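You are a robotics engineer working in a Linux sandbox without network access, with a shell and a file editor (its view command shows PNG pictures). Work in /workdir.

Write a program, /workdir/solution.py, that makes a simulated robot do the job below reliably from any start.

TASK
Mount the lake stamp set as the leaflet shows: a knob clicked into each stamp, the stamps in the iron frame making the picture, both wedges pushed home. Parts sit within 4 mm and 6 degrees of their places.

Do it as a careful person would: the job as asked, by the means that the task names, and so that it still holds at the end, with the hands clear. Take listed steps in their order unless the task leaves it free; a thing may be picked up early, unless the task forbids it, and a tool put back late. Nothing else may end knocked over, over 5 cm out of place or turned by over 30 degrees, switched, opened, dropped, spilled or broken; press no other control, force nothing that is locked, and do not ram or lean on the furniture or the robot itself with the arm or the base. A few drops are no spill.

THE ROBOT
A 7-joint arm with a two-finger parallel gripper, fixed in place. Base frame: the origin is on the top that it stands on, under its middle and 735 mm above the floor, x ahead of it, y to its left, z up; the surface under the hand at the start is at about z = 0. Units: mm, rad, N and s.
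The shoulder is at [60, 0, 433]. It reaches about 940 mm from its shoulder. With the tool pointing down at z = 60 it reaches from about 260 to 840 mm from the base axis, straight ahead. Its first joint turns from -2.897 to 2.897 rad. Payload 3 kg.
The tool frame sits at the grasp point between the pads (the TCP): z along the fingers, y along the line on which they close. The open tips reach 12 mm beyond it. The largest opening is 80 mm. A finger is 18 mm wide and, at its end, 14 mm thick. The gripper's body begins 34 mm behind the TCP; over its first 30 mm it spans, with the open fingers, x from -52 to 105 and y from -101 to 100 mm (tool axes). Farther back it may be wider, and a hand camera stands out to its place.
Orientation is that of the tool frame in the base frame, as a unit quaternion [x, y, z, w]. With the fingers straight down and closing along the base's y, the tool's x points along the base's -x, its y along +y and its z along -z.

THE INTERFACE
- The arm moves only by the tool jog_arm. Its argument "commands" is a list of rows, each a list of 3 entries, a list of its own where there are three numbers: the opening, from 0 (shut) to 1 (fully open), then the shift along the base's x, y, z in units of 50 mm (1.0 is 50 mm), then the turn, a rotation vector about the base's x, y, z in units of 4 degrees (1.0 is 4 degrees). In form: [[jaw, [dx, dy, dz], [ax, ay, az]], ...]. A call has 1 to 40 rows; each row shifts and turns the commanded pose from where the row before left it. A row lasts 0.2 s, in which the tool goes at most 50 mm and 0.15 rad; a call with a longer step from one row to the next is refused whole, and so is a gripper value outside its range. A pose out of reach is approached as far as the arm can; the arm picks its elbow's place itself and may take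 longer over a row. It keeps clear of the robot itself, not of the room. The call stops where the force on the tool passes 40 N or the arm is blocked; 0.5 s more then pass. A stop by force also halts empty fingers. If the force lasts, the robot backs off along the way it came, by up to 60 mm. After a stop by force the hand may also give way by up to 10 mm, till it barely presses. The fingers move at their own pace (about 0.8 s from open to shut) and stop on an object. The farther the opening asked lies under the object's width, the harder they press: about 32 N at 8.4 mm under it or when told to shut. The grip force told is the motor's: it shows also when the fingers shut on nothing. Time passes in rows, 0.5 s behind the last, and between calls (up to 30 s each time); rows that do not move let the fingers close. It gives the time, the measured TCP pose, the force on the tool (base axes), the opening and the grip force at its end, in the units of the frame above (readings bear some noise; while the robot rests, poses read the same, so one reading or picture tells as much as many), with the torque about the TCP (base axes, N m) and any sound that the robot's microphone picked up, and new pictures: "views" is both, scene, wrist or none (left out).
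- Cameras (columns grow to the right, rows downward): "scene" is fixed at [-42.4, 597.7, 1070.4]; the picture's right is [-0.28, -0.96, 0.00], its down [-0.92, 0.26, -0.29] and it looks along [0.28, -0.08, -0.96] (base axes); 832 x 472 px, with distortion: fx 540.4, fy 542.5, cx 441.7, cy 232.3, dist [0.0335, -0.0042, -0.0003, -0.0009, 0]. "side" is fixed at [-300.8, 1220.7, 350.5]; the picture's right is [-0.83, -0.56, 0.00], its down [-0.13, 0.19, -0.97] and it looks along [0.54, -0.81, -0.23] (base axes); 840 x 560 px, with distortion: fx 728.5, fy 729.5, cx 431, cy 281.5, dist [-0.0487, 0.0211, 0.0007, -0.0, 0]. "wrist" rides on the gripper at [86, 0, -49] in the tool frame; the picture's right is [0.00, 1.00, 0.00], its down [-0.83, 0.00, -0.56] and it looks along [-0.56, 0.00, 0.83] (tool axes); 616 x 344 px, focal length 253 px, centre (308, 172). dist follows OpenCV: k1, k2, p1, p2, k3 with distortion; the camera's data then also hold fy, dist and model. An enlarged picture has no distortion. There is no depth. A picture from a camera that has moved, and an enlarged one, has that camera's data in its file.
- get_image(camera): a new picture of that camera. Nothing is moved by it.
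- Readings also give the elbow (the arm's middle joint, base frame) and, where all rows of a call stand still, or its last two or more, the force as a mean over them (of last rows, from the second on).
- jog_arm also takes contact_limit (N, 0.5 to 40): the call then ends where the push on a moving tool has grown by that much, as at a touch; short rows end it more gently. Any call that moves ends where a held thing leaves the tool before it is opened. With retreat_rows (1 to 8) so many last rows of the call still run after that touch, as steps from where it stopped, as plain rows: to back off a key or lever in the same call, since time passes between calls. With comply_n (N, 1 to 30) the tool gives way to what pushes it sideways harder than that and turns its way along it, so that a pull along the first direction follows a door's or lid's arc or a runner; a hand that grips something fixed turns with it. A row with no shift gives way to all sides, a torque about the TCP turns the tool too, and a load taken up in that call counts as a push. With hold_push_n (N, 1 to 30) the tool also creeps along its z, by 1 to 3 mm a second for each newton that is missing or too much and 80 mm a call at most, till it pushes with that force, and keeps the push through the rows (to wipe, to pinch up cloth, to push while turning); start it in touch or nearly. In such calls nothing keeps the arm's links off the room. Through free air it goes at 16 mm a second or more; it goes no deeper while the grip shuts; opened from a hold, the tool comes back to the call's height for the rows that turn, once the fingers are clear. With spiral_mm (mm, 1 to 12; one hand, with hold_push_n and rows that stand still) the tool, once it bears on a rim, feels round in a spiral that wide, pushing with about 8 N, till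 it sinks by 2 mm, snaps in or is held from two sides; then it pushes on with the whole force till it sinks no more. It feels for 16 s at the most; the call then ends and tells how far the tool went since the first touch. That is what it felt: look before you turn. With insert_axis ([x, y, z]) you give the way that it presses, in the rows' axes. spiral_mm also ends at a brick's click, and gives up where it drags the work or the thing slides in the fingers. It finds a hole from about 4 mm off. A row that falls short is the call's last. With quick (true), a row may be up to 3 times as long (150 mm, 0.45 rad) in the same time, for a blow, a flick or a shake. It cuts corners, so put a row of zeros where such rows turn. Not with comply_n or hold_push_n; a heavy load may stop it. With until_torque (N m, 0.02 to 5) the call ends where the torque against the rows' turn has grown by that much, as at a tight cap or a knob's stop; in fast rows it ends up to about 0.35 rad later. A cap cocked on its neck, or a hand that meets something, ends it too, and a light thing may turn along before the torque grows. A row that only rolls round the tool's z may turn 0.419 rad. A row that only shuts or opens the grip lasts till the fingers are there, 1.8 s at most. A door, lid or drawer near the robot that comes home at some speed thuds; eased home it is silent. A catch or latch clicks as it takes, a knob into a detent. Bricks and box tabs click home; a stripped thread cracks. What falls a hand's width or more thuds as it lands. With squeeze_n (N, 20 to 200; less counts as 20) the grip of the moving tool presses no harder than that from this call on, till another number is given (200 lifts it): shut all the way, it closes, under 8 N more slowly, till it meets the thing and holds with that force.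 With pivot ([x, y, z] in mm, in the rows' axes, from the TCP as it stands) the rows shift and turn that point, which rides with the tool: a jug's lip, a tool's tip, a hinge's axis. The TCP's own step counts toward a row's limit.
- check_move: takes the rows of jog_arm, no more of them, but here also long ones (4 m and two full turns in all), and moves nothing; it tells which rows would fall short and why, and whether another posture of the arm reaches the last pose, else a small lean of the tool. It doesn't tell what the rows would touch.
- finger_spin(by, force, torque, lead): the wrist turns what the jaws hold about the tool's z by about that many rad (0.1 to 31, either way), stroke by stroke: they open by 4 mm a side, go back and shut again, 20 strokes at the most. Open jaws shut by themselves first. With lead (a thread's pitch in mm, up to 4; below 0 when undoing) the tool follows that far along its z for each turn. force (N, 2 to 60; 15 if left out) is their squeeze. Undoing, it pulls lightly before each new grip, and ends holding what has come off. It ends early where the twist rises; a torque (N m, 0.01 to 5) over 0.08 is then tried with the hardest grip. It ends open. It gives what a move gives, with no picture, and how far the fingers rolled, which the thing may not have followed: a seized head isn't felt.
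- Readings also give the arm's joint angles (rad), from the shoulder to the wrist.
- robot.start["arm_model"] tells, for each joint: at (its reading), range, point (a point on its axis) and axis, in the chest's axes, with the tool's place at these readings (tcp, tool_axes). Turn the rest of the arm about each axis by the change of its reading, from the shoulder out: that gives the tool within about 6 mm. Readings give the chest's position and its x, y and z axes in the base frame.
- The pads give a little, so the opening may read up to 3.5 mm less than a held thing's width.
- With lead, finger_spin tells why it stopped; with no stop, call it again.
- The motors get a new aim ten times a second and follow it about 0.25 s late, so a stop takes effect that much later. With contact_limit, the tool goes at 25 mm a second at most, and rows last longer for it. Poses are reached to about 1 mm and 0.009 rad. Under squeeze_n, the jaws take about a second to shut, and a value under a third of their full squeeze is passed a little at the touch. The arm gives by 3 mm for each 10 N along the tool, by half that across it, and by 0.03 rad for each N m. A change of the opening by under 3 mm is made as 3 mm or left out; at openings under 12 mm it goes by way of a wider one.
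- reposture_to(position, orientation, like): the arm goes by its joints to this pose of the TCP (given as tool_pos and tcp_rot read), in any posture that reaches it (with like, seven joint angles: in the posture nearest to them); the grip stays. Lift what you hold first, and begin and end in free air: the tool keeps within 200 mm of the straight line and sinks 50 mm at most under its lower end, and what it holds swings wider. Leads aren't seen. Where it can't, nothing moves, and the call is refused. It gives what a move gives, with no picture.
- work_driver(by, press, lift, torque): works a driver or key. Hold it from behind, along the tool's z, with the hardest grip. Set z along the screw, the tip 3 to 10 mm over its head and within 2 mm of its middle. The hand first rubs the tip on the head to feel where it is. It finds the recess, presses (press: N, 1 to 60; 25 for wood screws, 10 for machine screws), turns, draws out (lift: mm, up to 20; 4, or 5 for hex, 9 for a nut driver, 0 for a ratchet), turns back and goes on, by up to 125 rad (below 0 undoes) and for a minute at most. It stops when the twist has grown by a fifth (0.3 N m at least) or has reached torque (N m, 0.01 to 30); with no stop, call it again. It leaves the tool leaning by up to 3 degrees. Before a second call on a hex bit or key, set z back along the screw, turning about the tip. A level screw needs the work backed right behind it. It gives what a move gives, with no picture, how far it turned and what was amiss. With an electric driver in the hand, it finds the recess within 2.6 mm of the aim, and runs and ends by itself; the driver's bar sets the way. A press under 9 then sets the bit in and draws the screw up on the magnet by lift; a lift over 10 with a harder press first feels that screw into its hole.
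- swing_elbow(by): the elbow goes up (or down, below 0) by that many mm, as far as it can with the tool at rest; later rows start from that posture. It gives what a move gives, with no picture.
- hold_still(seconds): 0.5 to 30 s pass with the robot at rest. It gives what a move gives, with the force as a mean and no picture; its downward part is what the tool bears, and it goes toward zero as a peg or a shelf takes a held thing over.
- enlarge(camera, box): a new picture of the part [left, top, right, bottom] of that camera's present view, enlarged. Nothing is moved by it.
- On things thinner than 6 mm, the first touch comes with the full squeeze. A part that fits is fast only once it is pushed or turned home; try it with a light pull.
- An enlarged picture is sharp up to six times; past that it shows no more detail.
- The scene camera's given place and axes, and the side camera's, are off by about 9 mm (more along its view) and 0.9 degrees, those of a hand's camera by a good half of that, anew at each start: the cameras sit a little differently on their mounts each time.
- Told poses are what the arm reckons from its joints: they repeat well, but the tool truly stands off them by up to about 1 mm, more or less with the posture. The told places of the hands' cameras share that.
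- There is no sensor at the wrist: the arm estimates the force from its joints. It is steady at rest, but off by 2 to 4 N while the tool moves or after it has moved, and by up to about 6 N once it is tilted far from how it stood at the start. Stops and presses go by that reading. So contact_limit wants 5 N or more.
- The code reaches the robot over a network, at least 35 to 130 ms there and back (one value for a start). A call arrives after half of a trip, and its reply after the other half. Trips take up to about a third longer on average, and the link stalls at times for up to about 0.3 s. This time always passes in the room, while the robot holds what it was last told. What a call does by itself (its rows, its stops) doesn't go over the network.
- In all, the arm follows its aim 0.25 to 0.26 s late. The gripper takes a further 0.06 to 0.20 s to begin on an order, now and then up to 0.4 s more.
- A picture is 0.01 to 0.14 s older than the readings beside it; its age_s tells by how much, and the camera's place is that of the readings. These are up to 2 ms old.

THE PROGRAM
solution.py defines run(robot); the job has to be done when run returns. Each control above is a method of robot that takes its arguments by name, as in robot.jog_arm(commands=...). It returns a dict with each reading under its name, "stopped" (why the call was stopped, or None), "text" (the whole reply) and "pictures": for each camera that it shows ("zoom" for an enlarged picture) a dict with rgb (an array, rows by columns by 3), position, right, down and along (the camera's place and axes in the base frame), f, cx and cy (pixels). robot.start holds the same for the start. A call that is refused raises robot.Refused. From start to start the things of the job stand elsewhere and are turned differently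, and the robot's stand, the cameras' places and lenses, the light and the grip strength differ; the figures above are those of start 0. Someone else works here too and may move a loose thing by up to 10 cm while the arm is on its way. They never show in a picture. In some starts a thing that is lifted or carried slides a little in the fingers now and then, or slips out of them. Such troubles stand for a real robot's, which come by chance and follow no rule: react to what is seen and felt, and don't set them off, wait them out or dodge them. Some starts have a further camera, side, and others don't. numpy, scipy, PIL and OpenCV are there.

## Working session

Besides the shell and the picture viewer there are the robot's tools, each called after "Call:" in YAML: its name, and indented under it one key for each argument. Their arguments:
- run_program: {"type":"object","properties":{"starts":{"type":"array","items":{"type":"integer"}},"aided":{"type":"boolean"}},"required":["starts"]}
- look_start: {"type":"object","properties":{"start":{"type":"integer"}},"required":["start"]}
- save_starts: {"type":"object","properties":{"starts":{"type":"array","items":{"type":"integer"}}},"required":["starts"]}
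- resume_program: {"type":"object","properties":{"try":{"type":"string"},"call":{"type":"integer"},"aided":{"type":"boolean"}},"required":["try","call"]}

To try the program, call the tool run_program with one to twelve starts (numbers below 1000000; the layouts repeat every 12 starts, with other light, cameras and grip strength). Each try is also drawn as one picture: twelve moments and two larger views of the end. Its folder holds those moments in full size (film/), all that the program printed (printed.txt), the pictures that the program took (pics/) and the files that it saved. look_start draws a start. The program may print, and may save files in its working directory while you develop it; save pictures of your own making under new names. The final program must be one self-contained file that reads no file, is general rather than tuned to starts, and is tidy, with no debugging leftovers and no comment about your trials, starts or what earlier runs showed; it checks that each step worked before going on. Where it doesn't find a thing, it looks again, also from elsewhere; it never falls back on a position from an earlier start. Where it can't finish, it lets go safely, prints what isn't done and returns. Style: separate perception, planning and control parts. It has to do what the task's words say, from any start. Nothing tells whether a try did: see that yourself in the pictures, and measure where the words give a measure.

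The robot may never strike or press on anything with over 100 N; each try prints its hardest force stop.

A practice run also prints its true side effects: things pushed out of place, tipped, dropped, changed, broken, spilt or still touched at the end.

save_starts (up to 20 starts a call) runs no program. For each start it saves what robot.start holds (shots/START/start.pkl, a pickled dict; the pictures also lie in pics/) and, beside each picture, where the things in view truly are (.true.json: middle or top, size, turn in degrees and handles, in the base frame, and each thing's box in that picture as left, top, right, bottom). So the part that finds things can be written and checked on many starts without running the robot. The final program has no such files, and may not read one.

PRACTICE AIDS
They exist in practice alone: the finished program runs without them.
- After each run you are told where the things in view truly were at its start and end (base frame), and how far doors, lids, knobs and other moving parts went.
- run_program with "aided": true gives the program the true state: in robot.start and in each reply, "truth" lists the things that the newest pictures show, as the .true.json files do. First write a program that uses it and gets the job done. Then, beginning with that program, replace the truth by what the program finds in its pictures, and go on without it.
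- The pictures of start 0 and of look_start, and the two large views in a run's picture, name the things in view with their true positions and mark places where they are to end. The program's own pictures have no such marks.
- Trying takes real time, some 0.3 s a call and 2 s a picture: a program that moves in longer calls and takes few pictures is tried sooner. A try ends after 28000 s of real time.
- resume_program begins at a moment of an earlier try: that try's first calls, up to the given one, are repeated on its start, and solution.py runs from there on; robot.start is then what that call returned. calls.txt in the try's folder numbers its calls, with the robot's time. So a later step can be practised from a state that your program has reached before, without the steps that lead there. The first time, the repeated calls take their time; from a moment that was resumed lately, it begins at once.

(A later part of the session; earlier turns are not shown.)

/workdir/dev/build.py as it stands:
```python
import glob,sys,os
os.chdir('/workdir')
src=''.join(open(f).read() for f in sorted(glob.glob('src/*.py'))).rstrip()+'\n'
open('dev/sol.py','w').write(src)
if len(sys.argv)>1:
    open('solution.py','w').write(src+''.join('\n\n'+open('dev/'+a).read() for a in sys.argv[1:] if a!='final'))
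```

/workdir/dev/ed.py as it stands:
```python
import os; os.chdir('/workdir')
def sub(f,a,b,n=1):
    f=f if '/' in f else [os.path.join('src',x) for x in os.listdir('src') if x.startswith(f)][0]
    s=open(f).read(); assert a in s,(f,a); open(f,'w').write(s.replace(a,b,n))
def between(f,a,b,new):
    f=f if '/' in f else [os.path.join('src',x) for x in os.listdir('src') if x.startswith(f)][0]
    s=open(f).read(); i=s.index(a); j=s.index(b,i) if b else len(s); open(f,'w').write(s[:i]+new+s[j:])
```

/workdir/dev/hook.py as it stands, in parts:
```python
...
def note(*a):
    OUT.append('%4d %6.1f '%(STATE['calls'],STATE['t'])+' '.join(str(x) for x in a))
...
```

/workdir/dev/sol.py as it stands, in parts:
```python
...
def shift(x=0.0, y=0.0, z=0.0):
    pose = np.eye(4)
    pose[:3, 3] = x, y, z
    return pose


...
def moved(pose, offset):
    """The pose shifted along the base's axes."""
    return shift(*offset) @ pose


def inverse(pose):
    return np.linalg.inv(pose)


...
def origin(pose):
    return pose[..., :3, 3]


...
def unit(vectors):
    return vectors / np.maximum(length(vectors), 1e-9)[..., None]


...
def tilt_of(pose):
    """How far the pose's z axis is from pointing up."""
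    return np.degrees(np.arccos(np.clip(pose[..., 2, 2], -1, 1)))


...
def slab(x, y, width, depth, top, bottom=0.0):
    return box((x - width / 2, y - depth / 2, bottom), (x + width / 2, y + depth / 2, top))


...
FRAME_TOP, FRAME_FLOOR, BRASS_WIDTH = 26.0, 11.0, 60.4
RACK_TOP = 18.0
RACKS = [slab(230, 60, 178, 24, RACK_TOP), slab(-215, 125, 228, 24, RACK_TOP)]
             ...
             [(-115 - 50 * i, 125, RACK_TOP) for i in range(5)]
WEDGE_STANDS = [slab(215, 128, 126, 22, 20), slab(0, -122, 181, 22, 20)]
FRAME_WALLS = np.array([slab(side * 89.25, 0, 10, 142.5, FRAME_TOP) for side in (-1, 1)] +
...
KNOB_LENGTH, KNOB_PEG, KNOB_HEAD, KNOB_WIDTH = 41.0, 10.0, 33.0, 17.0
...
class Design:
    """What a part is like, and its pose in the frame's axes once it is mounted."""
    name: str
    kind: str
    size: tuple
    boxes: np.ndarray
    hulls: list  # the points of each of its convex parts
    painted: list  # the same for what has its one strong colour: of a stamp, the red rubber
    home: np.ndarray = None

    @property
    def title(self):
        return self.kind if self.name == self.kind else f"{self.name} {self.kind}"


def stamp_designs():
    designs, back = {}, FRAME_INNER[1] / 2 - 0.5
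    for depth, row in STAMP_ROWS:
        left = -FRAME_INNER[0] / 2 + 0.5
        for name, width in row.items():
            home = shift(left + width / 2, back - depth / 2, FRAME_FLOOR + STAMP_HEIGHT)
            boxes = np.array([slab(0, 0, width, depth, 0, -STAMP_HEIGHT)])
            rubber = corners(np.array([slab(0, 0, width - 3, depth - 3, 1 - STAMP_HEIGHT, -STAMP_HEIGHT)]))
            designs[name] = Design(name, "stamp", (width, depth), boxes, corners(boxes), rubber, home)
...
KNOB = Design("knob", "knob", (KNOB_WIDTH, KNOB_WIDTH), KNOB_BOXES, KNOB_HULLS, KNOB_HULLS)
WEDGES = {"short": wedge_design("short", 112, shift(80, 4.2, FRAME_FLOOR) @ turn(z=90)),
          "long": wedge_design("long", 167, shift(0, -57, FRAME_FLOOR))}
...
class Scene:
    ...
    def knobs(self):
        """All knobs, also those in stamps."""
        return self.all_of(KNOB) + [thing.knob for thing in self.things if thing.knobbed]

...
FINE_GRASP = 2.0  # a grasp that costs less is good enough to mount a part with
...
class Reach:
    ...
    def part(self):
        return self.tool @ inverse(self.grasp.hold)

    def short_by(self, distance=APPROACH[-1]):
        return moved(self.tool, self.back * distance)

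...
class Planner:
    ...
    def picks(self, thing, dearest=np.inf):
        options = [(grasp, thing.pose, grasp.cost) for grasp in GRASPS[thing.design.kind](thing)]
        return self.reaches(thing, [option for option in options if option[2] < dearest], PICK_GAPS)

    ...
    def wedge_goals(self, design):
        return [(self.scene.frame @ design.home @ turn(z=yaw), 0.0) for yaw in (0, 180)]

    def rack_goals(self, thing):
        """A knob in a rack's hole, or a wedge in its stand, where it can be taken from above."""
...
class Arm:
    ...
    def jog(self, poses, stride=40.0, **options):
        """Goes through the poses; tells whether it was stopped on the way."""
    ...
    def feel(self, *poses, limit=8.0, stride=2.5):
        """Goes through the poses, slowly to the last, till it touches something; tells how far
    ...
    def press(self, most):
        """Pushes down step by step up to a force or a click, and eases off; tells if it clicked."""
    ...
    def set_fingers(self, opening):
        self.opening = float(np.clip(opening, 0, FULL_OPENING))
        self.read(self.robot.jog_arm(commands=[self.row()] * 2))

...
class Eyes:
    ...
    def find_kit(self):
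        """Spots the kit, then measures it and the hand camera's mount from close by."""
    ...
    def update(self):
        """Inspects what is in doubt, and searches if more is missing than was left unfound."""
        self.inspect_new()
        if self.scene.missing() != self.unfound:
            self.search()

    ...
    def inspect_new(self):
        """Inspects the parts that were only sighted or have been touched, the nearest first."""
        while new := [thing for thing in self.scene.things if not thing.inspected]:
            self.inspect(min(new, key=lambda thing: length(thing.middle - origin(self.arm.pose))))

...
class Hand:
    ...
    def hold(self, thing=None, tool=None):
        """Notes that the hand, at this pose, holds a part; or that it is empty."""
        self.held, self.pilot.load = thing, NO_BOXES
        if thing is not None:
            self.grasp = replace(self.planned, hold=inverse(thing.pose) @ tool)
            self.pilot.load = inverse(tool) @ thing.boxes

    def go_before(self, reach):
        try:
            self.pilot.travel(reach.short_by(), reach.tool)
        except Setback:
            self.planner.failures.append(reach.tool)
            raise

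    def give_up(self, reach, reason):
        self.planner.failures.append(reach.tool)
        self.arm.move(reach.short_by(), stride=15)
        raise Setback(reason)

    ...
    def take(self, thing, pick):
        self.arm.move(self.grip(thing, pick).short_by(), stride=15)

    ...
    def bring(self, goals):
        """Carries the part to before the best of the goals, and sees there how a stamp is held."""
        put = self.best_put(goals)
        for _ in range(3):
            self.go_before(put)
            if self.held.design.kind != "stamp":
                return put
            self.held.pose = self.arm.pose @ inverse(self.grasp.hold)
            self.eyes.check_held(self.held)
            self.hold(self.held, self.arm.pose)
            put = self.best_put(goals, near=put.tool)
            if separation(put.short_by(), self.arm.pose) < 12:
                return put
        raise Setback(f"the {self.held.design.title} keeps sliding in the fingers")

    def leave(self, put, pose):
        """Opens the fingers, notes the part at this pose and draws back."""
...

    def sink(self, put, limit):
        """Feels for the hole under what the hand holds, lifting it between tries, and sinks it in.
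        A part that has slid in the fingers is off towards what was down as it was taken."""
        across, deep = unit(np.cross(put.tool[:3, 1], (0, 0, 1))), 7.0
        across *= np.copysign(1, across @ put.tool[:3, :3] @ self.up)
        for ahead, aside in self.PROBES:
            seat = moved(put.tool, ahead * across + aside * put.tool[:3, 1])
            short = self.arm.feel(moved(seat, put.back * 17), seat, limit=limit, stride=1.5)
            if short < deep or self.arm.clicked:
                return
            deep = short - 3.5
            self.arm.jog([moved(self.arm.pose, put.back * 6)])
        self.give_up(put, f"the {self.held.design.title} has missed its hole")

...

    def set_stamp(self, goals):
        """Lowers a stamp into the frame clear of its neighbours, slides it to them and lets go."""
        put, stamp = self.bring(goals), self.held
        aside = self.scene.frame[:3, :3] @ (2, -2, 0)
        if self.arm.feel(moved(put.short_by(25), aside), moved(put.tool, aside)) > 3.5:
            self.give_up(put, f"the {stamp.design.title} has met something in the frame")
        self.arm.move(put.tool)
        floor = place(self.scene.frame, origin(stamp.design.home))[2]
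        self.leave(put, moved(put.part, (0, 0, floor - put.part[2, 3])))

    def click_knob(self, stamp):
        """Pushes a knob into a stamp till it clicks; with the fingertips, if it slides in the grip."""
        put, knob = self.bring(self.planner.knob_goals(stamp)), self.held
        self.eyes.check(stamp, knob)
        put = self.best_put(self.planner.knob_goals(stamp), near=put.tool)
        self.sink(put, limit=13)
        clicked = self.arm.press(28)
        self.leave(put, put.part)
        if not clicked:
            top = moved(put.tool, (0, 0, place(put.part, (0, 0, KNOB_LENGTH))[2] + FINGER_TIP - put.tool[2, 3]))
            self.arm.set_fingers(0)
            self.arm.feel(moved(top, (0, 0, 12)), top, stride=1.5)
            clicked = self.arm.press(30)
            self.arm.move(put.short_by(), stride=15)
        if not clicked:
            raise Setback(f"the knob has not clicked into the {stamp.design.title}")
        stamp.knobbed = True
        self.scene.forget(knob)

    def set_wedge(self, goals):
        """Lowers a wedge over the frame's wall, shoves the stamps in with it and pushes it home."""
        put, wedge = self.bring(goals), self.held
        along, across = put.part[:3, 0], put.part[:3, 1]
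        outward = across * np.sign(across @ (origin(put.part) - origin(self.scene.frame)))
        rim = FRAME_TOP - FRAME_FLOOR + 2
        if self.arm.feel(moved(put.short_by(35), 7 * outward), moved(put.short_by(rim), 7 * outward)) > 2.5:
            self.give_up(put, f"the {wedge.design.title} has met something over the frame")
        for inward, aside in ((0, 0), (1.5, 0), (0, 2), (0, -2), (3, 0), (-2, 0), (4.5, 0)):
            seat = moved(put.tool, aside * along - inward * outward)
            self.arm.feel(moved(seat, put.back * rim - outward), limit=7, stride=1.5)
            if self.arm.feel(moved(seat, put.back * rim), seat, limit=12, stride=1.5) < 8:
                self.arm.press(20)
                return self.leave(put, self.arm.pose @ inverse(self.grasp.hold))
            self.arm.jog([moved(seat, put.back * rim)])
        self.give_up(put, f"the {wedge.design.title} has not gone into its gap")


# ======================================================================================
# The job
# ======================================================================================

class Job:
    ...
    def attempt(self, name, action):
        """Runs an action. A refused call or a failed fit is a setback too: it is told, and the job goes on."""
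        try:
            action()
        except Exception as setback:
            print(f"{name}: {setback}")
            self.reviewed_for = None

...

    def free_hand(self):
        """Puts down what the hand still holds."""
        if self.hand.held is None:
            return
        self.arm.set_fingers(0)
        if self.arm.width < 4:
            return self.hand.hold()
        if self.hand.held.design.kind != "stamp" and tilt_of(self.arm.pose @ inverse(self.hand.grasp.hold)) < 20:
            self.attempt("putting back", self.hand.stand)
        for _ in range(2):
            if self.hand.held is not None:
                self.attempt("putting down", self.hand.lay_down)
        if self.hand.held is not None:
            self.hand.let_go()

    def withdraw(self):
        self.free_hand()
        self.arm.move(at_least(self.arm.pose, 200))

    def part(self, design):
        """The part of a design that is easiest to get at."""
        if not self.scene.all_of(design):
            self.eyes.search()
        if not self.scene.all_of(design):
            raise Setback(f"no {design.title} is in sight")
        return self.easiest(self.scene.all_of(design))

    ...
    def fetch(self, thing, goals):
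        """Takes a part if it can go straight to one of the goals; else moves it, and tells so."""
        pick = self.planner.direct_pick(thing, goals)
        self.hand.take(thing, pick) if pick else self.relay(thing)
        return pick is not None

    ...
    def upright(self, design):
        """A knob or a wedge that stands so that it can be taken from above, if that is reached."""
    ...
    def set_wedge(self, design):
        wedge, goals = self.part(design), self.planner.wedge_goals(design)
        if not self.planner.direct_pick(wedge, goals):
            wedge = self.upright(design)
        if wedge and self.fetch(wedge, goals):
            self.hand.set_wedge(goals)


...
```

```bash
cd /workdir/dev && cat > _e.py <<'EOF'
from ed import *
between('66','    def sink(','    def set_stamp','''    def sink(self, put, depth, limit):
        """Feels for the hole under what the hand holds, lifting it between tries, and sinks it in.
        A part that has slid in the fingers is off towards what was down as it was taken; one that
        gives way in them is not tried again."""
        across, deep = unit(np.cross(put.tool[:3, 1], (0, 0, 1))), depth - 3
        across *= np.copysign(1, across @ put.tool[:3, :3] @ self.up)
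        for ahead, aside in self.PROBES:
            seat = moved(put.tool, ahead * across + aside * put.tool[:3, 1])
            short = self.arm.feel(moved(seat, put.back * (depth + 7)), seat, limit=limit, stride=1.5)
            if short < deep or self.arm.clicked:
                return
            deep = short - 3.5
            self.arm.jog([moved(self.arm.pose, put.back * 6)])
            if short < depth - 3:
                break
        self.give_up(put, f"the {self.held.design.title} has missed its hole")

    def stand(self):
        """Stands a knob in a rack, or a wedge in its stand."""
        put = self.bring(self.planner.rack_goals(self.held))
        top = self.scene.kit[2, 3] + (RACK_TOP if self.held.design is KNOB else STAND_TOP)
        self.sink(put, top - put.part[2, 3], limit=8)
        self.leave(put, put.part)

''')
sub('66','self.sink(put, limit=13)','self.sink(put, KNOB_PEG, limit=13)')
between('66','    def set_wedge(',None,'''    def set_wedge(self, goals):
        """Lowers a wedge over the frame's wall, shoves the stamps in with it and pushes it home.
        If it touches the wall on the way, it has sagged in the fingers by that much."""
        put, wedge = self.bring(goals), self.held
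        along, across = put.part[:3, 0], put.part[:3, 1]
        outward = across * np.sign(across @ (origin(put.part) - origin(self.scene.frame)))
        rim = FRAME_TOP - FRAME_FLOOR + 2
        short = self.arm.feel(moved(put.short_by(35), 7 * outward), moved(put.short_by(rim), 7 * outward))
        if short > 9:
            self.give_up(put, f"the {wedge.design.title} has met something over the frame")
        sag = short + 2 if self.arm.stopped else 0
        above = put.back * (rim + sag)
        self.arm.jog([moved(put.tool, above + 7 * outward)])
        for inward, aside in ((0, 0), (1.5, 0), (0, 2), (0, -2), (3, 0), (-2, 0), (4.5, 0)):
            seat = moved(put.tool, aside * along - inward * outward)
            self.arm.feel(moved(seat, above - outward), limit=7, stride=1.5)
            if self.arm.feel(moved(seat, above), seat, limit=12, stride=1.5) < 8 + sag:
                self.arm.press(20)
                return self.leave(put, put.part)
            self.arm.jog([moved(seat, above)])
        self.give_up(put, f"the {wedge.design.title} has not gone into its gap")
''')
sub('10','RACK_TOP = 18.0','RACK_TOP, STAND_TOP = 18.0, 20.0')
sub('10','slab(215, 128, 126, 22, 20), slab(0, -122, 181, 22, 20)','slab(215, 128, 126, 22, STAND_TOP), slab(0, -122, 181, 22, STAND_TOP)')
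sub('80','if self.hand.held.design.kind != "stamp" and tilt_of','if self.hand.held.design.kind == "wedge" and tilt_of')
EOF
python3 _e.py && python3 build.py && grep -h -A14 'set_wedge' ../runs/031_start49/notes.txt | grep -v 'fit ' | cut -c1-150 | head -64
```

```text
1070 1979.8 set_wedge 
1072 1983.8 feel  
1074 1987.9   ! jog_arm stopped in row 8: the force on the tool changed by heard None f [2.8, -0.4, 1.3] w 7.8 at [86.   4.4 96.8]
1074 1987.9    feel -> 3.0 f [ 2.8 -0.4  1.3] w 7.8
1075 1989.3   SETBACK in set_wedge the short wedge has met something over the frame
1075 1989.3 PRINT short wedge: the short wedge has met something over the frame
1075 1989.3 ===== short wedge
1076 1990.3 ===== putting back
1076 1990.3 stand
1078 1994.9 feel  
1080 2000.3   ! jog_arm stopped in row 12: the force on the tool changed b heard None f [1.9, -2.5, 1.1] w 7.8 at [215.  128.3  75.7]
1080 2000.3    feel -> 3.8 f [ 1.9 -2.5  1.1] w 7.8
1088 2012.5   accept True short m0.78 at [214.7 127.7  39. ] tilt 0 err [0.2 0.2 0.5] tt 0
1088 2012.5 scene 41
1088 2012.5 review_frame
1095 2025.3   follow (array([ 0.2, -0. ,  0. ]), np.float64(-0.1))
--
1103 2042.3 set_wedge 
1105 2046.3 feel  
1107 2050.2   ! jog_arm stopped in row 7: the force on the tool changed by heard None f [2.5, -2.8, 2.4] w 7.4 at [86.9  3.9 99.5]
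1107 2050.2    feel -> 5.6 f [ 2.5 -2.8  2.4] w 7.4
1108 2051.6   SETBACK in set_wedge the short wedge has met something over the frame
1108 2051.6 PRINT short wedge: the short wedge has met something over the frame
1108 2051.6 ===== short wedge
1109 2052.6 ===== putting back
1109 2052.6 stand
1111 2056.5   ! jog_arm stopped in row 16: the held thing left the tool; t heard None f [4.0, -1.2, 1.0] w 0.0 at [188.8 110.6 127. ]
1111 2056.5   SETBACK in stand the part has slipped out of the fingers
1111 2056.5 PRINT putting back: the part has slipped out of the fingers
1111 2056.5 ===== putting down
1111 2056.5 lay_down
1113 2063.7 feel  
1115 2068.9    feel -> 0.4 f [ 1.5 -3.5 -0.5] w 0.0
1123 2080.3   accept False short m0.00 at [-205.2 -121.3   38.9] tilt 0 err [-224.3  378.2    0.4] tt 0
--
1180 2174.6 set_wedge 
1182 2179.1 feel  
1184 2183.3    feel -> 0.9 f [ 3.5 -4.4  0.2] w 27.8
1184 2183.3 feel 
1185 2185.3    feel -> 0.4 f [ 4.4 -4.7  0.7] w 27.8
1185 2185.3 feel  
1187 2189.6    feel -> 1.0 f [ 1.5 -2.7 -0.5] w 27.8
1187 2189.6 press 
1193 2195.6    press -> False z 68.2 f [ 2.7 -3.1  0.2]
1201 2206.4   accept True short m0.82 at [79.2  4.2 44. ] tilt 0 err [0.2 0.3 0.5] tt 0
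1201 2206.4 ===== long wedge
1201 2206.4 scene 45
1201 2206.4 grip long cost 0.8 open 22.0 tilt 0
--
1209 2221.5 set_wedge 
1211 2222.9 feel  
1213 2227.1    feel -> 0.3 f [ 3.3 -4.7 -0.8] w 7.8
1213 2227.1 feel 
1214 2229.1    feel -> 0.3 f [ 2.5 -3.9 -0.3] w 7.8
1214 2229.1 feel  
1216 2233.3    feel -> 0.8 f [ 4.9 -3.6  3.3] w 7.8
1216 2233.3 press 
1222 2239.3    press -> False z 76.7 f [ 4.4 -4.2  3.8]
1230 2250.9   accept True long m0.77 at [ -2.1 -57.4  44. ] tilt 0 err [-0.6  0.3  0.5] tt 0
1230 2250.9 ===== last look
1230 2250.9 scene 46
1230 2250.9 review_frame
```

```bash
cd /workdir/dev && cat > _e.py <<'EOF'
from ed import *
between('80','    def free_hand(','    def withdraw','''    def free_hand(self):
        """Puts down what the hand still holds; an upright wedge goes back into its stand."""
        hand = self.hand
        if hand.is_holding() and hand.held.design.kind == "wedge" and tilt_of(hand.held_pose) < 20:
            self.attempt("putting back", hand.stand)
        for action in (hand.lay_down, hand.lay_down, hand.let_go):
            if hand.is_holding():
                self.attempt("putting down", action)

''')
sub('66','''    def go_before(self''','''    @property
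    def held_pose(self):
        return self.arm.pose @ inverse(self.grasp.hold)

    def is_holding(self):
        """Whether the part that was taken is still between the fingers."""
        if self.held is not None:
            self.arm.set_fingers(0)
            if self.arm.width < 4:
                self.hold()
        return self.held is not None

    def go_before(self''')
sub('66','self.held.pose = self.arm.pose @ inverse(self.grasp.hold)','self.held.pose = self.held_pose')
EOF
python3 _e.py && cat > t7.py <<'EOF'
class T(Job):
    def run(s):
        s.eyes.find_kit(); s.eyes.update()
        for i in range(3):
            def one():
                k=None
                while k is None: k=s.upright(KNOB); s.eyes.inspect_new()
                s.hand.take(k,s.planner.picks(k,FINE_GRASP)[0]); note('HELD')
                s.free_hand(); s.eyes.inspect_new(); note('KNOBS',len(s.scene.knobs()))
            s.attempt('knob test',one); s.free_hand(); s.eyes.update()
        for n,sag in (('short',5.5),('long',3)):
            def two():
                d=WEDGES[n]; w=s.part(d); goals=s.planner.wedge_goals(d); s.fetch(w,goals)
                s.hand.grasp=replace(s.hand.grasp,hold=shift(z=-sag)@s.hand.grasp.hold); s.hand.planned=s.hand.grasp
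                if n=='long': s.free_hand(); s.eyes.inspect_new(); s.fetch(w,goals); s.hand.grasp=replace(s.hand.grasp,hold=shift(z=-sag)@s.hand.grasp.hold)
                s.hand.set_wedge(goals); s.eyes.inspect_new()
            s.attempt('wedge test',two); s.free_hand()
make=T
EOF
python3 build.py hook.py j.py t7.py
```

```text
(no output)
```

Call:
run_program:
  starts: [2,5,9,10]
  aided: true

```text
start 2: the program ran to its end; ended at 686 s after 391 calls; force stops 0; side effects: none; picture: runs/032_start2/film.png
truly, at the start (base frame, mm): treetop stamp middle [333.0, 681.0, 15.0], turned 132.0 degrees; cloud stamp middle [244.0, 600.0, 16.0], turned 6.0 degrees; bird stamp middle [185.0, 50.0, 16.0], turned -180.0 degrees; trunk stamp middle [268.0, 145.0, 16.0], turned -126.0 degrees; hillside stamp middle [119.0, 484.0, 14.0], turned 52.0 degrees; peak stamp middle [339.0, 537.0, 16.0], turned 119.0 degrees; ripple stamp middle [270.0, 60.0, 16.0], turned -180.0 degrees; shore stamp middle [186.0, 200.0, 16.0], turned 174.0 degrees; bay stamp middle [261.0, 529.0, 16.0], turned 15.0 degrees; short wedge middle [433.0, 115.0, 39.0], turned -90.0 degrees; long wedge middle [183.0, 330.0, 39.0], turned -90.0 degrees; stamp knob middle [312.0, 612.0, 13.0], turned 45.0 degrees; stamp knob middle [456.0, 630.0, 13.0], turned 134.0 degrees; stamp knob middle [434.0, 302.0, 13.0], turned 45.0 degrees; stamp knob middle [455.0, 521.0, 13.0], turned 141.0 degrees; stamp knob middle [365.0, 603.0, 13.0], turned 136.0 degrees
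truly, at the end (base frame, mm): treetop stamp middle [333.0, 681.0, 15.0], turned 132.0 degrees; cloud stamp middle [244.0, 600.0, 16.0], turned 6.0 degrees; bird stamp middle [185.0, 50.0, 16.0], turned -180.0 degrees; trunk stamp middle [268.0, 145.0, 16.0], turned -126.0 degrees; hillside stamp middle [119.0, 484.0, 14.0], turned 52.0 degrees; peak stamp middle [339.0, 537.0, 16.0], turned 119.0 degrees; ripple stamp middle [270.0, 60.0, 16.0], turned -180.0 degrees; shore stamp middle [186.0, 200.0, 16.0], turned 174.0 degrees; bay stamp middle [261.0, 529.0, 16.0], turned 15.0 degrees; short wedge middle [309.0, 250.0, 44.0], turned 180.0 degrees; long wedge middle [247.0, 330.0, 44.0], turned -90.0 degrees; stamp knob middle [312.0, 612.0, 13.0], turned 45.0 degrees; stamp knob middle [456.0, 630.0, 13.0], turned 134.0 degrees; stamp knob middle [434.0, 302.0, 13.0], turned 45.0 degrees; stamp knob middle [455.0, 521.0, 13.0], turned 141.0 degrees; stamp knob middle [365.0, 603.0, 13.0], turned 136.0 degrees

start 5: the program ran to its end; ended at 761 s after 419 calls; force stops 0; side effects: none; picture: runs/032_start5/film.png
truly, at the start (base frame, mm): treetop stamp middle [686.0, 311.0, 16.0], turned -135.0 degrees; cloud stamp middle [736.0, 486.0, 10.0], turned 138.0 degrees; bird stamp middle [345.0, -10.0, 16.0], turned -163.0 degrees; trunk stamp middle [369.0, -267.0, 13.0], turned -44.0 degrees; hillside stamp middle [574.0, 262.0, 16.0], turned -128.0 degrees; peak stamp middle [697.0, 138.0, 16.0], turned 121.0 degrees; ripple stamp middle [304.0, -78.0, 16.0], turned 135.0 degrees; shore stamp middle [291.0, 87.0, 16.0], turned -31.0 degrees; bay stamp middle [775.0, 288.0, 16.0], turned -172.0 degrees; short wedge middle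 [458.0, -154.0, 39.0], turned -135.0 degrees; long wedge middle [433.0, 175.0, 39.0], turned -135.0 degrees; stamp knob middle [650.0, 177.0, 13.0], turned -96.0 degrees; stamp knob middle [723.0, 76.0, 13.0], turned 90.0 degrees; stamp knob middle [614.0, 33.0, 13.0], turned -155.0 degrees; stamp knob middle [640.0, 76.0, 13.0], turned -164.0 degrees; stamp knob middle [560.0, -40.0, 13.0], turned 74.0 degrees
truly, at the end (base frame, mm): treetop stamp middle [686.0, 311.0, 16.0], turned -135.0 degrees; cloud stamp middle [736.0, 486.0, 10.0], turned 138.0 degrees; bird stamp middle [345.0, -10.0, 16.0], turned -163.0 degrees; trunk stamp middle [369.0, -267.0, 13.0], turned -44.0 degrees; hillside stamp middle [574.0, 262.0, 16.0], turned -128.0 degrees; peak stamp middle [697.0, 138.0, 16.0], turned 121.0 degrees; ripple stamp middle [304.0, -78.0, 16.0], turned 135.0 degrees; shore stamp middle [291.0, 87.0, 16.0], turned -31.0 degrees; bay stamp middle [775.0, 288.0, 16.0], turned -172.0 degrees; short wedge middle [466.0, 29.0, 44.0], turned -45.0 degrees; long wedge middle [480.0, 130.0, 44.0], turned -135.0 degrees; stamp knob middle [650.0, 177.0, 13.0], turned -96.0 degrees; stamp knob middle [723.0, 76.0, 13.0], turned 90.0 degrees; stamp knob middle [450.0, 320.0, 21.0], turned -62.0 degrees; stamp knob middle [640.0, 76.0, 13.0], turned -164.0 degrees; stamp knob middle [560.0, -40.0, 13.0], turned 74.0 degrees

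start 9: the program ran to its end; ended at 729 s after 404 calls; force stops 0; side effects: none; picture: runs/032_start9/film.png
truly, at the start (base frame, mm): treetop stamp middle [215.0, 705.0, 16.0], turned -90.0 degrees; cloud stamp middle [98.0, 735.0, 16.0], turned 87.0 degrees; bird stamp middle [116.0, 232.0, 16.0], turned 4.0 degrees; trunk stamp middle [220.0, 260.0, 16.0], turned -82.0 degrees; hillside stamp middle [38.0, 507.0, 10.0], turned -32.0 degrees; peak stamp middle [331.0, 702.0, 16.0], turned -175.0 degrees; ripple stamp middle [220.0, 160.0, 16.0], turned -180.0 degrees; shore stamp middle [77.0, 323.0, 14.0], turned -74.0 degrees; bay stamp middle [298.0, 611.0, 16.0], turned -38.0 degrees; short wedge middle [383.0, 215.0, 39.0], turned -90.0 degrees; long wedge middle [133.0, 430.0, 39.0], turned -90.0 degrees; stamp knob middle [218.0, 558.0, 13.0], turned -114.0 degrees; stamp knob middle [317.0, 789.0, 8.0], turned 85.0 degrees; stamp knob middle [352.0, 386.0, 13.0], turned -110.0 degrees; stamp knob middle [375.0, 504.0, 13.0], turned -5.0 degrees; stamp knob middle [423.0, 668.0, 11.0], turned -32.0 degrees
truly, at the end (base frame, mm): treetop stamp middle [215.0, 705.0, 16.0], turned -90.0 degrees; cloud stamp middle [98.0, 735.0, 16.0], turned 87.0 degrees; bird stamp middle [116.0, 232.0, 16.0], turned 4.0 degrees; trunk stamp middle [220.0, 260.0, 16.0], turned -82.0 degrees; hillside stamp middle [38.0, 507.0, 10.0], turned -32.0 degrees; peak stamp middle [331.0, 702.0, 16.0], turned -175.0 degrees; ripple stamp middle [220.0, 160.0, 16.0], turned -180.0 degrees; shore stamp middle [77.0, 323.0, 14.0], turned -74.0 degrees; bay stamp middle [298.0, 611.0, 16.0], turned -38.0 degrees; short wedge middle [259.0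, 350.0, 44.0], turned -180.0 degrees; long wedge middle [198.0, 432.0, 44.0], turned -90.0 degrees; stamp knob middle [218.0, 559.0, 13.0], turned -114.0 degrees; stamp knob middle [317.0, 789.0, 8.0], turned 85.0 degrees; stamp knob middle [352.0, 386.0, 13.0], turned -110.0 degrees; stamp knob middle [375.0, 504.0, 13.0], turned -5.0 degrees; stamp knob middle [423.0, 668.0, 11.0], turned -32.0 degrees
310 knob test: the knob has missed its hole

start 10: the program ran to its end; ended at 701 s after 399 calls; force stops 0; side effects: none; picture: runs/032_start10/film.png
truly, at the start (base frame, mm): treetop stamp middle [760.0, 300.0, 16.0], turned -62.0 degrees; cloud stamp middle [656.0, 442.0, 15.0], turned 146.0 degrees; bird stamp middle [237.0, -25.0, 16.0], turned 135.0 degrees; trunk stamp middle [373.0, -23.0, 16.0], turned 72.0 degrees; hillside stamp middle [368.0, 204.0, 14.0], turned -177.0 degrees; peak stamp middle [647.0, 33.0, 16.0], turned 48.0 degrees; ripple stamp middle [304.0, -78.0, 16.0], turned 135.0 degrees; shore stamp middle [258.0, 179.0, 10.0], turned 98.0 degrees; bay stamp middle [624.0, 197.0, 16.0], turned 102.0 degrees; short wedge middle [458.0, -154.0, 39.0], turned -135.0 degrees; long wedge middle [433.0, 175.0, 39.0], turned -135.0 degrees; stamp knob middle [615.0, -6.0, 13.0], turned -50.0 degrees; stamp knob middle [729.0, 177.0, 13.0], turned 95.0 degrees; stamp knob middle [687.0, 207.0, 13.0], turned -168.0 degrees; stamp knob middle [663.0, 130.0, 13.0], turned 41.0 degrees; stamp knob middle [670.0, 290.0, 13.0], turned 95.0 degrees
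truly, at the end (base frame, mm): treetop stamp middle [760.0, 300.0, 16.0], turned -62.0 degrees; cloud stamp middle [656.0, 442.0, 15.0], turned 146.0 degrees; bird stamp middle [237.0, -25.0, 16.0], turned 135.0 degrees; trunk stamp middle [373.0, -23.0, 16.0], turned 72.0 degrees; hillside stamp middle [368.0, 204.0, 14.0], turned -177.0 degrees; peak stamp middle [647.0, 33.0, 16.0], turned 48.0 degrees; ripple stamp middle [304.0, -78.0, 16.0], turned 135.0 degrees; shore stamp middle [258.0, 179.0, 10.0], turned 98.0 degrees; bay stamp middle [624.0, 197.0, 16.0], turned 102.0 degrees; short wedge middle [467.0, 28.0, 44.0], turned 135.0 degrees; long wedge middle [480.0, 130.0, 44.0], turned -135.0 degrees; stamp knob middle [615.0, -6.0, 13.0], turned -50.0 degrees; stamp knob middle [729.0, 177.0, 13.0], turned 95.0 degrees; stamp knob middle [558.0, 297.0, 14.0], turned 146.0 degrees; stamp knob middle [663.0, 130.0, 13.0], turned 41.0 degrees; stamp knob middle [670.0, 290.0, 13.0], turned 95.0 degrees
265 putting down: the part has slipped out of the fingers
```

```bash
cd /workdir && for i in 2 5 9 10; do echo "== $i"; sed -n '/scene 1$/,$p' runs/032_start$i/notes.txt | grep -e 'feel ->' -e accept -e HELD -e lay_down -e 'stand$' -e set_wedge -e PRINT -e TRACE | cut -c6-120 | awk '{ $1=""; print }' | sed -e 's/ f \[.*//' | tr '\n' '|' | sed -e 's/|\( HELD\| set_wedge\)/\n\1/g' -e 's/feel -> //g'; echo; done
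```

```text
== 2
 0.6| stand| 1.2| accept True knob m0.87 at [154.2 60.9 28.5] tilt 0| 0.5
 HELD| lay_down| 1.1| accept True knob m0.85 at [-232.8 -257. 7.4] tilt 81| 0.9| stand| 0.6| accept True knob m0.89 at [-315.4 124. 28.5] tilt 0| 0.9
 HELD| lay_down| 1.3| accept True knob m0.84 at [-232.2 -253.1 7.4] tilt 81| 0.5| stand| 0.8| accept True knob m0.89 at [-315. 125.6 28.5] tilt 0| 0.8
 HELD| lay_down| 0.9| accept True knob m0.84 at [-229.4 -247.7 7.4] tilt 81| 0.5
 set_wedge| 4.5| 0.7| 5.5| accept True short m0.75 at [80.5 4.1 44. ] tilt 0 err [ 0. -0.4 0.8] tt 0| 1.6| stand| 3.1| accept True long m0.65 at [ -0.6 -121.8 38.9] tilt 0 err [0.1 0.7 0.7] tt 0| 0.7
 set_wedge| 2.0| 0.2| 2.7| accept True long m0.72 at [ 0. -58.3 44. ] tilt 0 err [-0.4 0.1 0.8] tt 0|
== 5
 0.4| lay_down| 0.8| accept True knob m0.80 at [ -87.8 -220.2 7.4] tilt 81 err [-0.1 0.3 -0.1] tt 81| 0.9| stand| 0.6| accept True knob m0.89 at [-215.7 125.7 26.6] tilt 2 err [ 1. -0.6 -1.8] tt 0| 0.9
 HELD| lay_down| 0.7| accept True knob m0.75 at [ -90.6 -216. 7.4] tilt 81 err [-0.2 0.3 0.9] tt 81| 0.7| stand| 0.9| accept True knob m0.90 at [154.3 60.8 26.9] tilt 1 err [ 0.6 0.5 -1.6] tt 0| 0.6
 HELD| lay_down| 1.3| accept True knob m0.76 at [ -86.1 -220.3 7.4] tilt 81 err [-0.4 0.2 -0.1] tt 81| 0.6| stand| 1.0| accept True knob m0.89 at [155.1 60.4 26.8] tilt 1 err [-0.3 0.1 -1.6] tt 0| 0.8
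 HELD| lay_down| 0.5| accept True knob m0.62 at [-115.4 -213.1 21.5] tilt 176 err [0.4 0.8 1. ] tt 180| 0.6
 set_wedge| 4.3| 1.0| 5.4| accept True short m0.84 at [79.7 3.8 44. ] tilt 0 err [-0.1 0.5 0.5] tt 0| 0.4| stand| 3.0| accept True long m0.82 at [ -0.5 -121.5 39. ] tilt 0 err [ 0.1 -0.3 0.5] tt 0| 0.4
 set_wedge| 1.9| 1.7| 3.0| accept True long m0.77 at [ -1.4 -57.2 44. ] tilt 0 err [ 0.2 -0. 0.5] tt 0|
== 9
 0.7| stand| 0.6| accept True knob m0.82 at [155.1 59.5 28.5] tilt 0| 0.4
 HELD| lay_down| 0.4| accept True knob m0.81 at [-167.1 -116.4 13.4] tilt 81| 0.6| stand| 0.3| accept True knob m0.85 at [-215.6 125. 26.7] tilt 1| 0.7
 HELD| lay_down| 0.1| accept True knob m0.81 at [-175.3 -121.9 13.4] tilt 81| 0.8| stand| 8.6| 8.8| 8.1| 8.1| 7.3| 8.1| 7.8| 7.5| 7.2| PRINT knob test: the knob has missed its hole| lay_down| 1.1| accept True knob m0.80 at [-171.2 -116. 13.4] tilt 81| 0.9
 set_wedge| 4.6| 0.7| 5.6| accept True short m0.81 at [80.9 4.8 44. ] tilt 0 err [-0.3 -0.6 0.7] tt 0| 0.7| stand| 3.1| accept True long m0.75 at [ 0.3 -121.6 39. ] tilt 0 err [-0.7 -0.1 0.8] tt 0| 0.7
 set_wedge| 2.1| 0.9| 3.1| accept True long m0.76 at [ -1.3 -57. 44. ] tilt 0 err [-1.1 -0.4 0.8] tt 0|
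== 10
 0.9| stand| 1.0| accept True knob m0.88 at [-165. 124.1 28.5] tilt 0 err [-0.4 1.7 0.2] tt 0| 0.7
 HELD| lay_down| 0.6| accept True knob m0.90 at [-175.6 -121.8 13.4] tilt 81 err [-0.3 0.4 0.1] tt 81| 0.5| stand| 1.1| accept True knob m0.88 at [-214.6 124.6 28.5] tilt 0 err [0.2 0.3 0.2] tt 0| 0.8
 HELD| lay_down| SETBACK in lay_down the part has slipped out of the fingers| PRINT putting down: the part has slipped out of the fingers| accept True knob m0.88 at [-164.5 -110.2 13.4] tilt 81 err [-0.1 0.3 0.1] tt 81| 0.6| stand| 0.9| accept True knob m0.86 at [-216.3 125.2 28.5] tilt 0 err [-0.2 1.1 0.2] tt 0| 1.2
 HELD| lay_down| 1.0| accept True knob m0.90 at [-173.9 -120.9 13.4] tilt 81 err [-0.9 0.5 0.1] tt 81| 0.2
 set_wedge| 4.6| 1.5| 5.8| accept True short m0.78 at [80.5 5. 44. ] tilt 0 err [-0.3 -0.2 0.7] tt 0| 0.5| stand| 10.8| accept True long m0.85 at [ -3.2 -122. 43.7] tilt 4 err [-0.6 0.8 -1.6] tt 5| 0.5
 set_wedge| 0.5| 1.1| 0.8| accept True long m0.72 at [ -0.9 -57.3 44. ] tilt 0 err [-0.6 0.3 0.7] tt 0|
```

```bash
cd /workdir/dev && python3 build.py hook.py j.py
```

```text
(no output)
```

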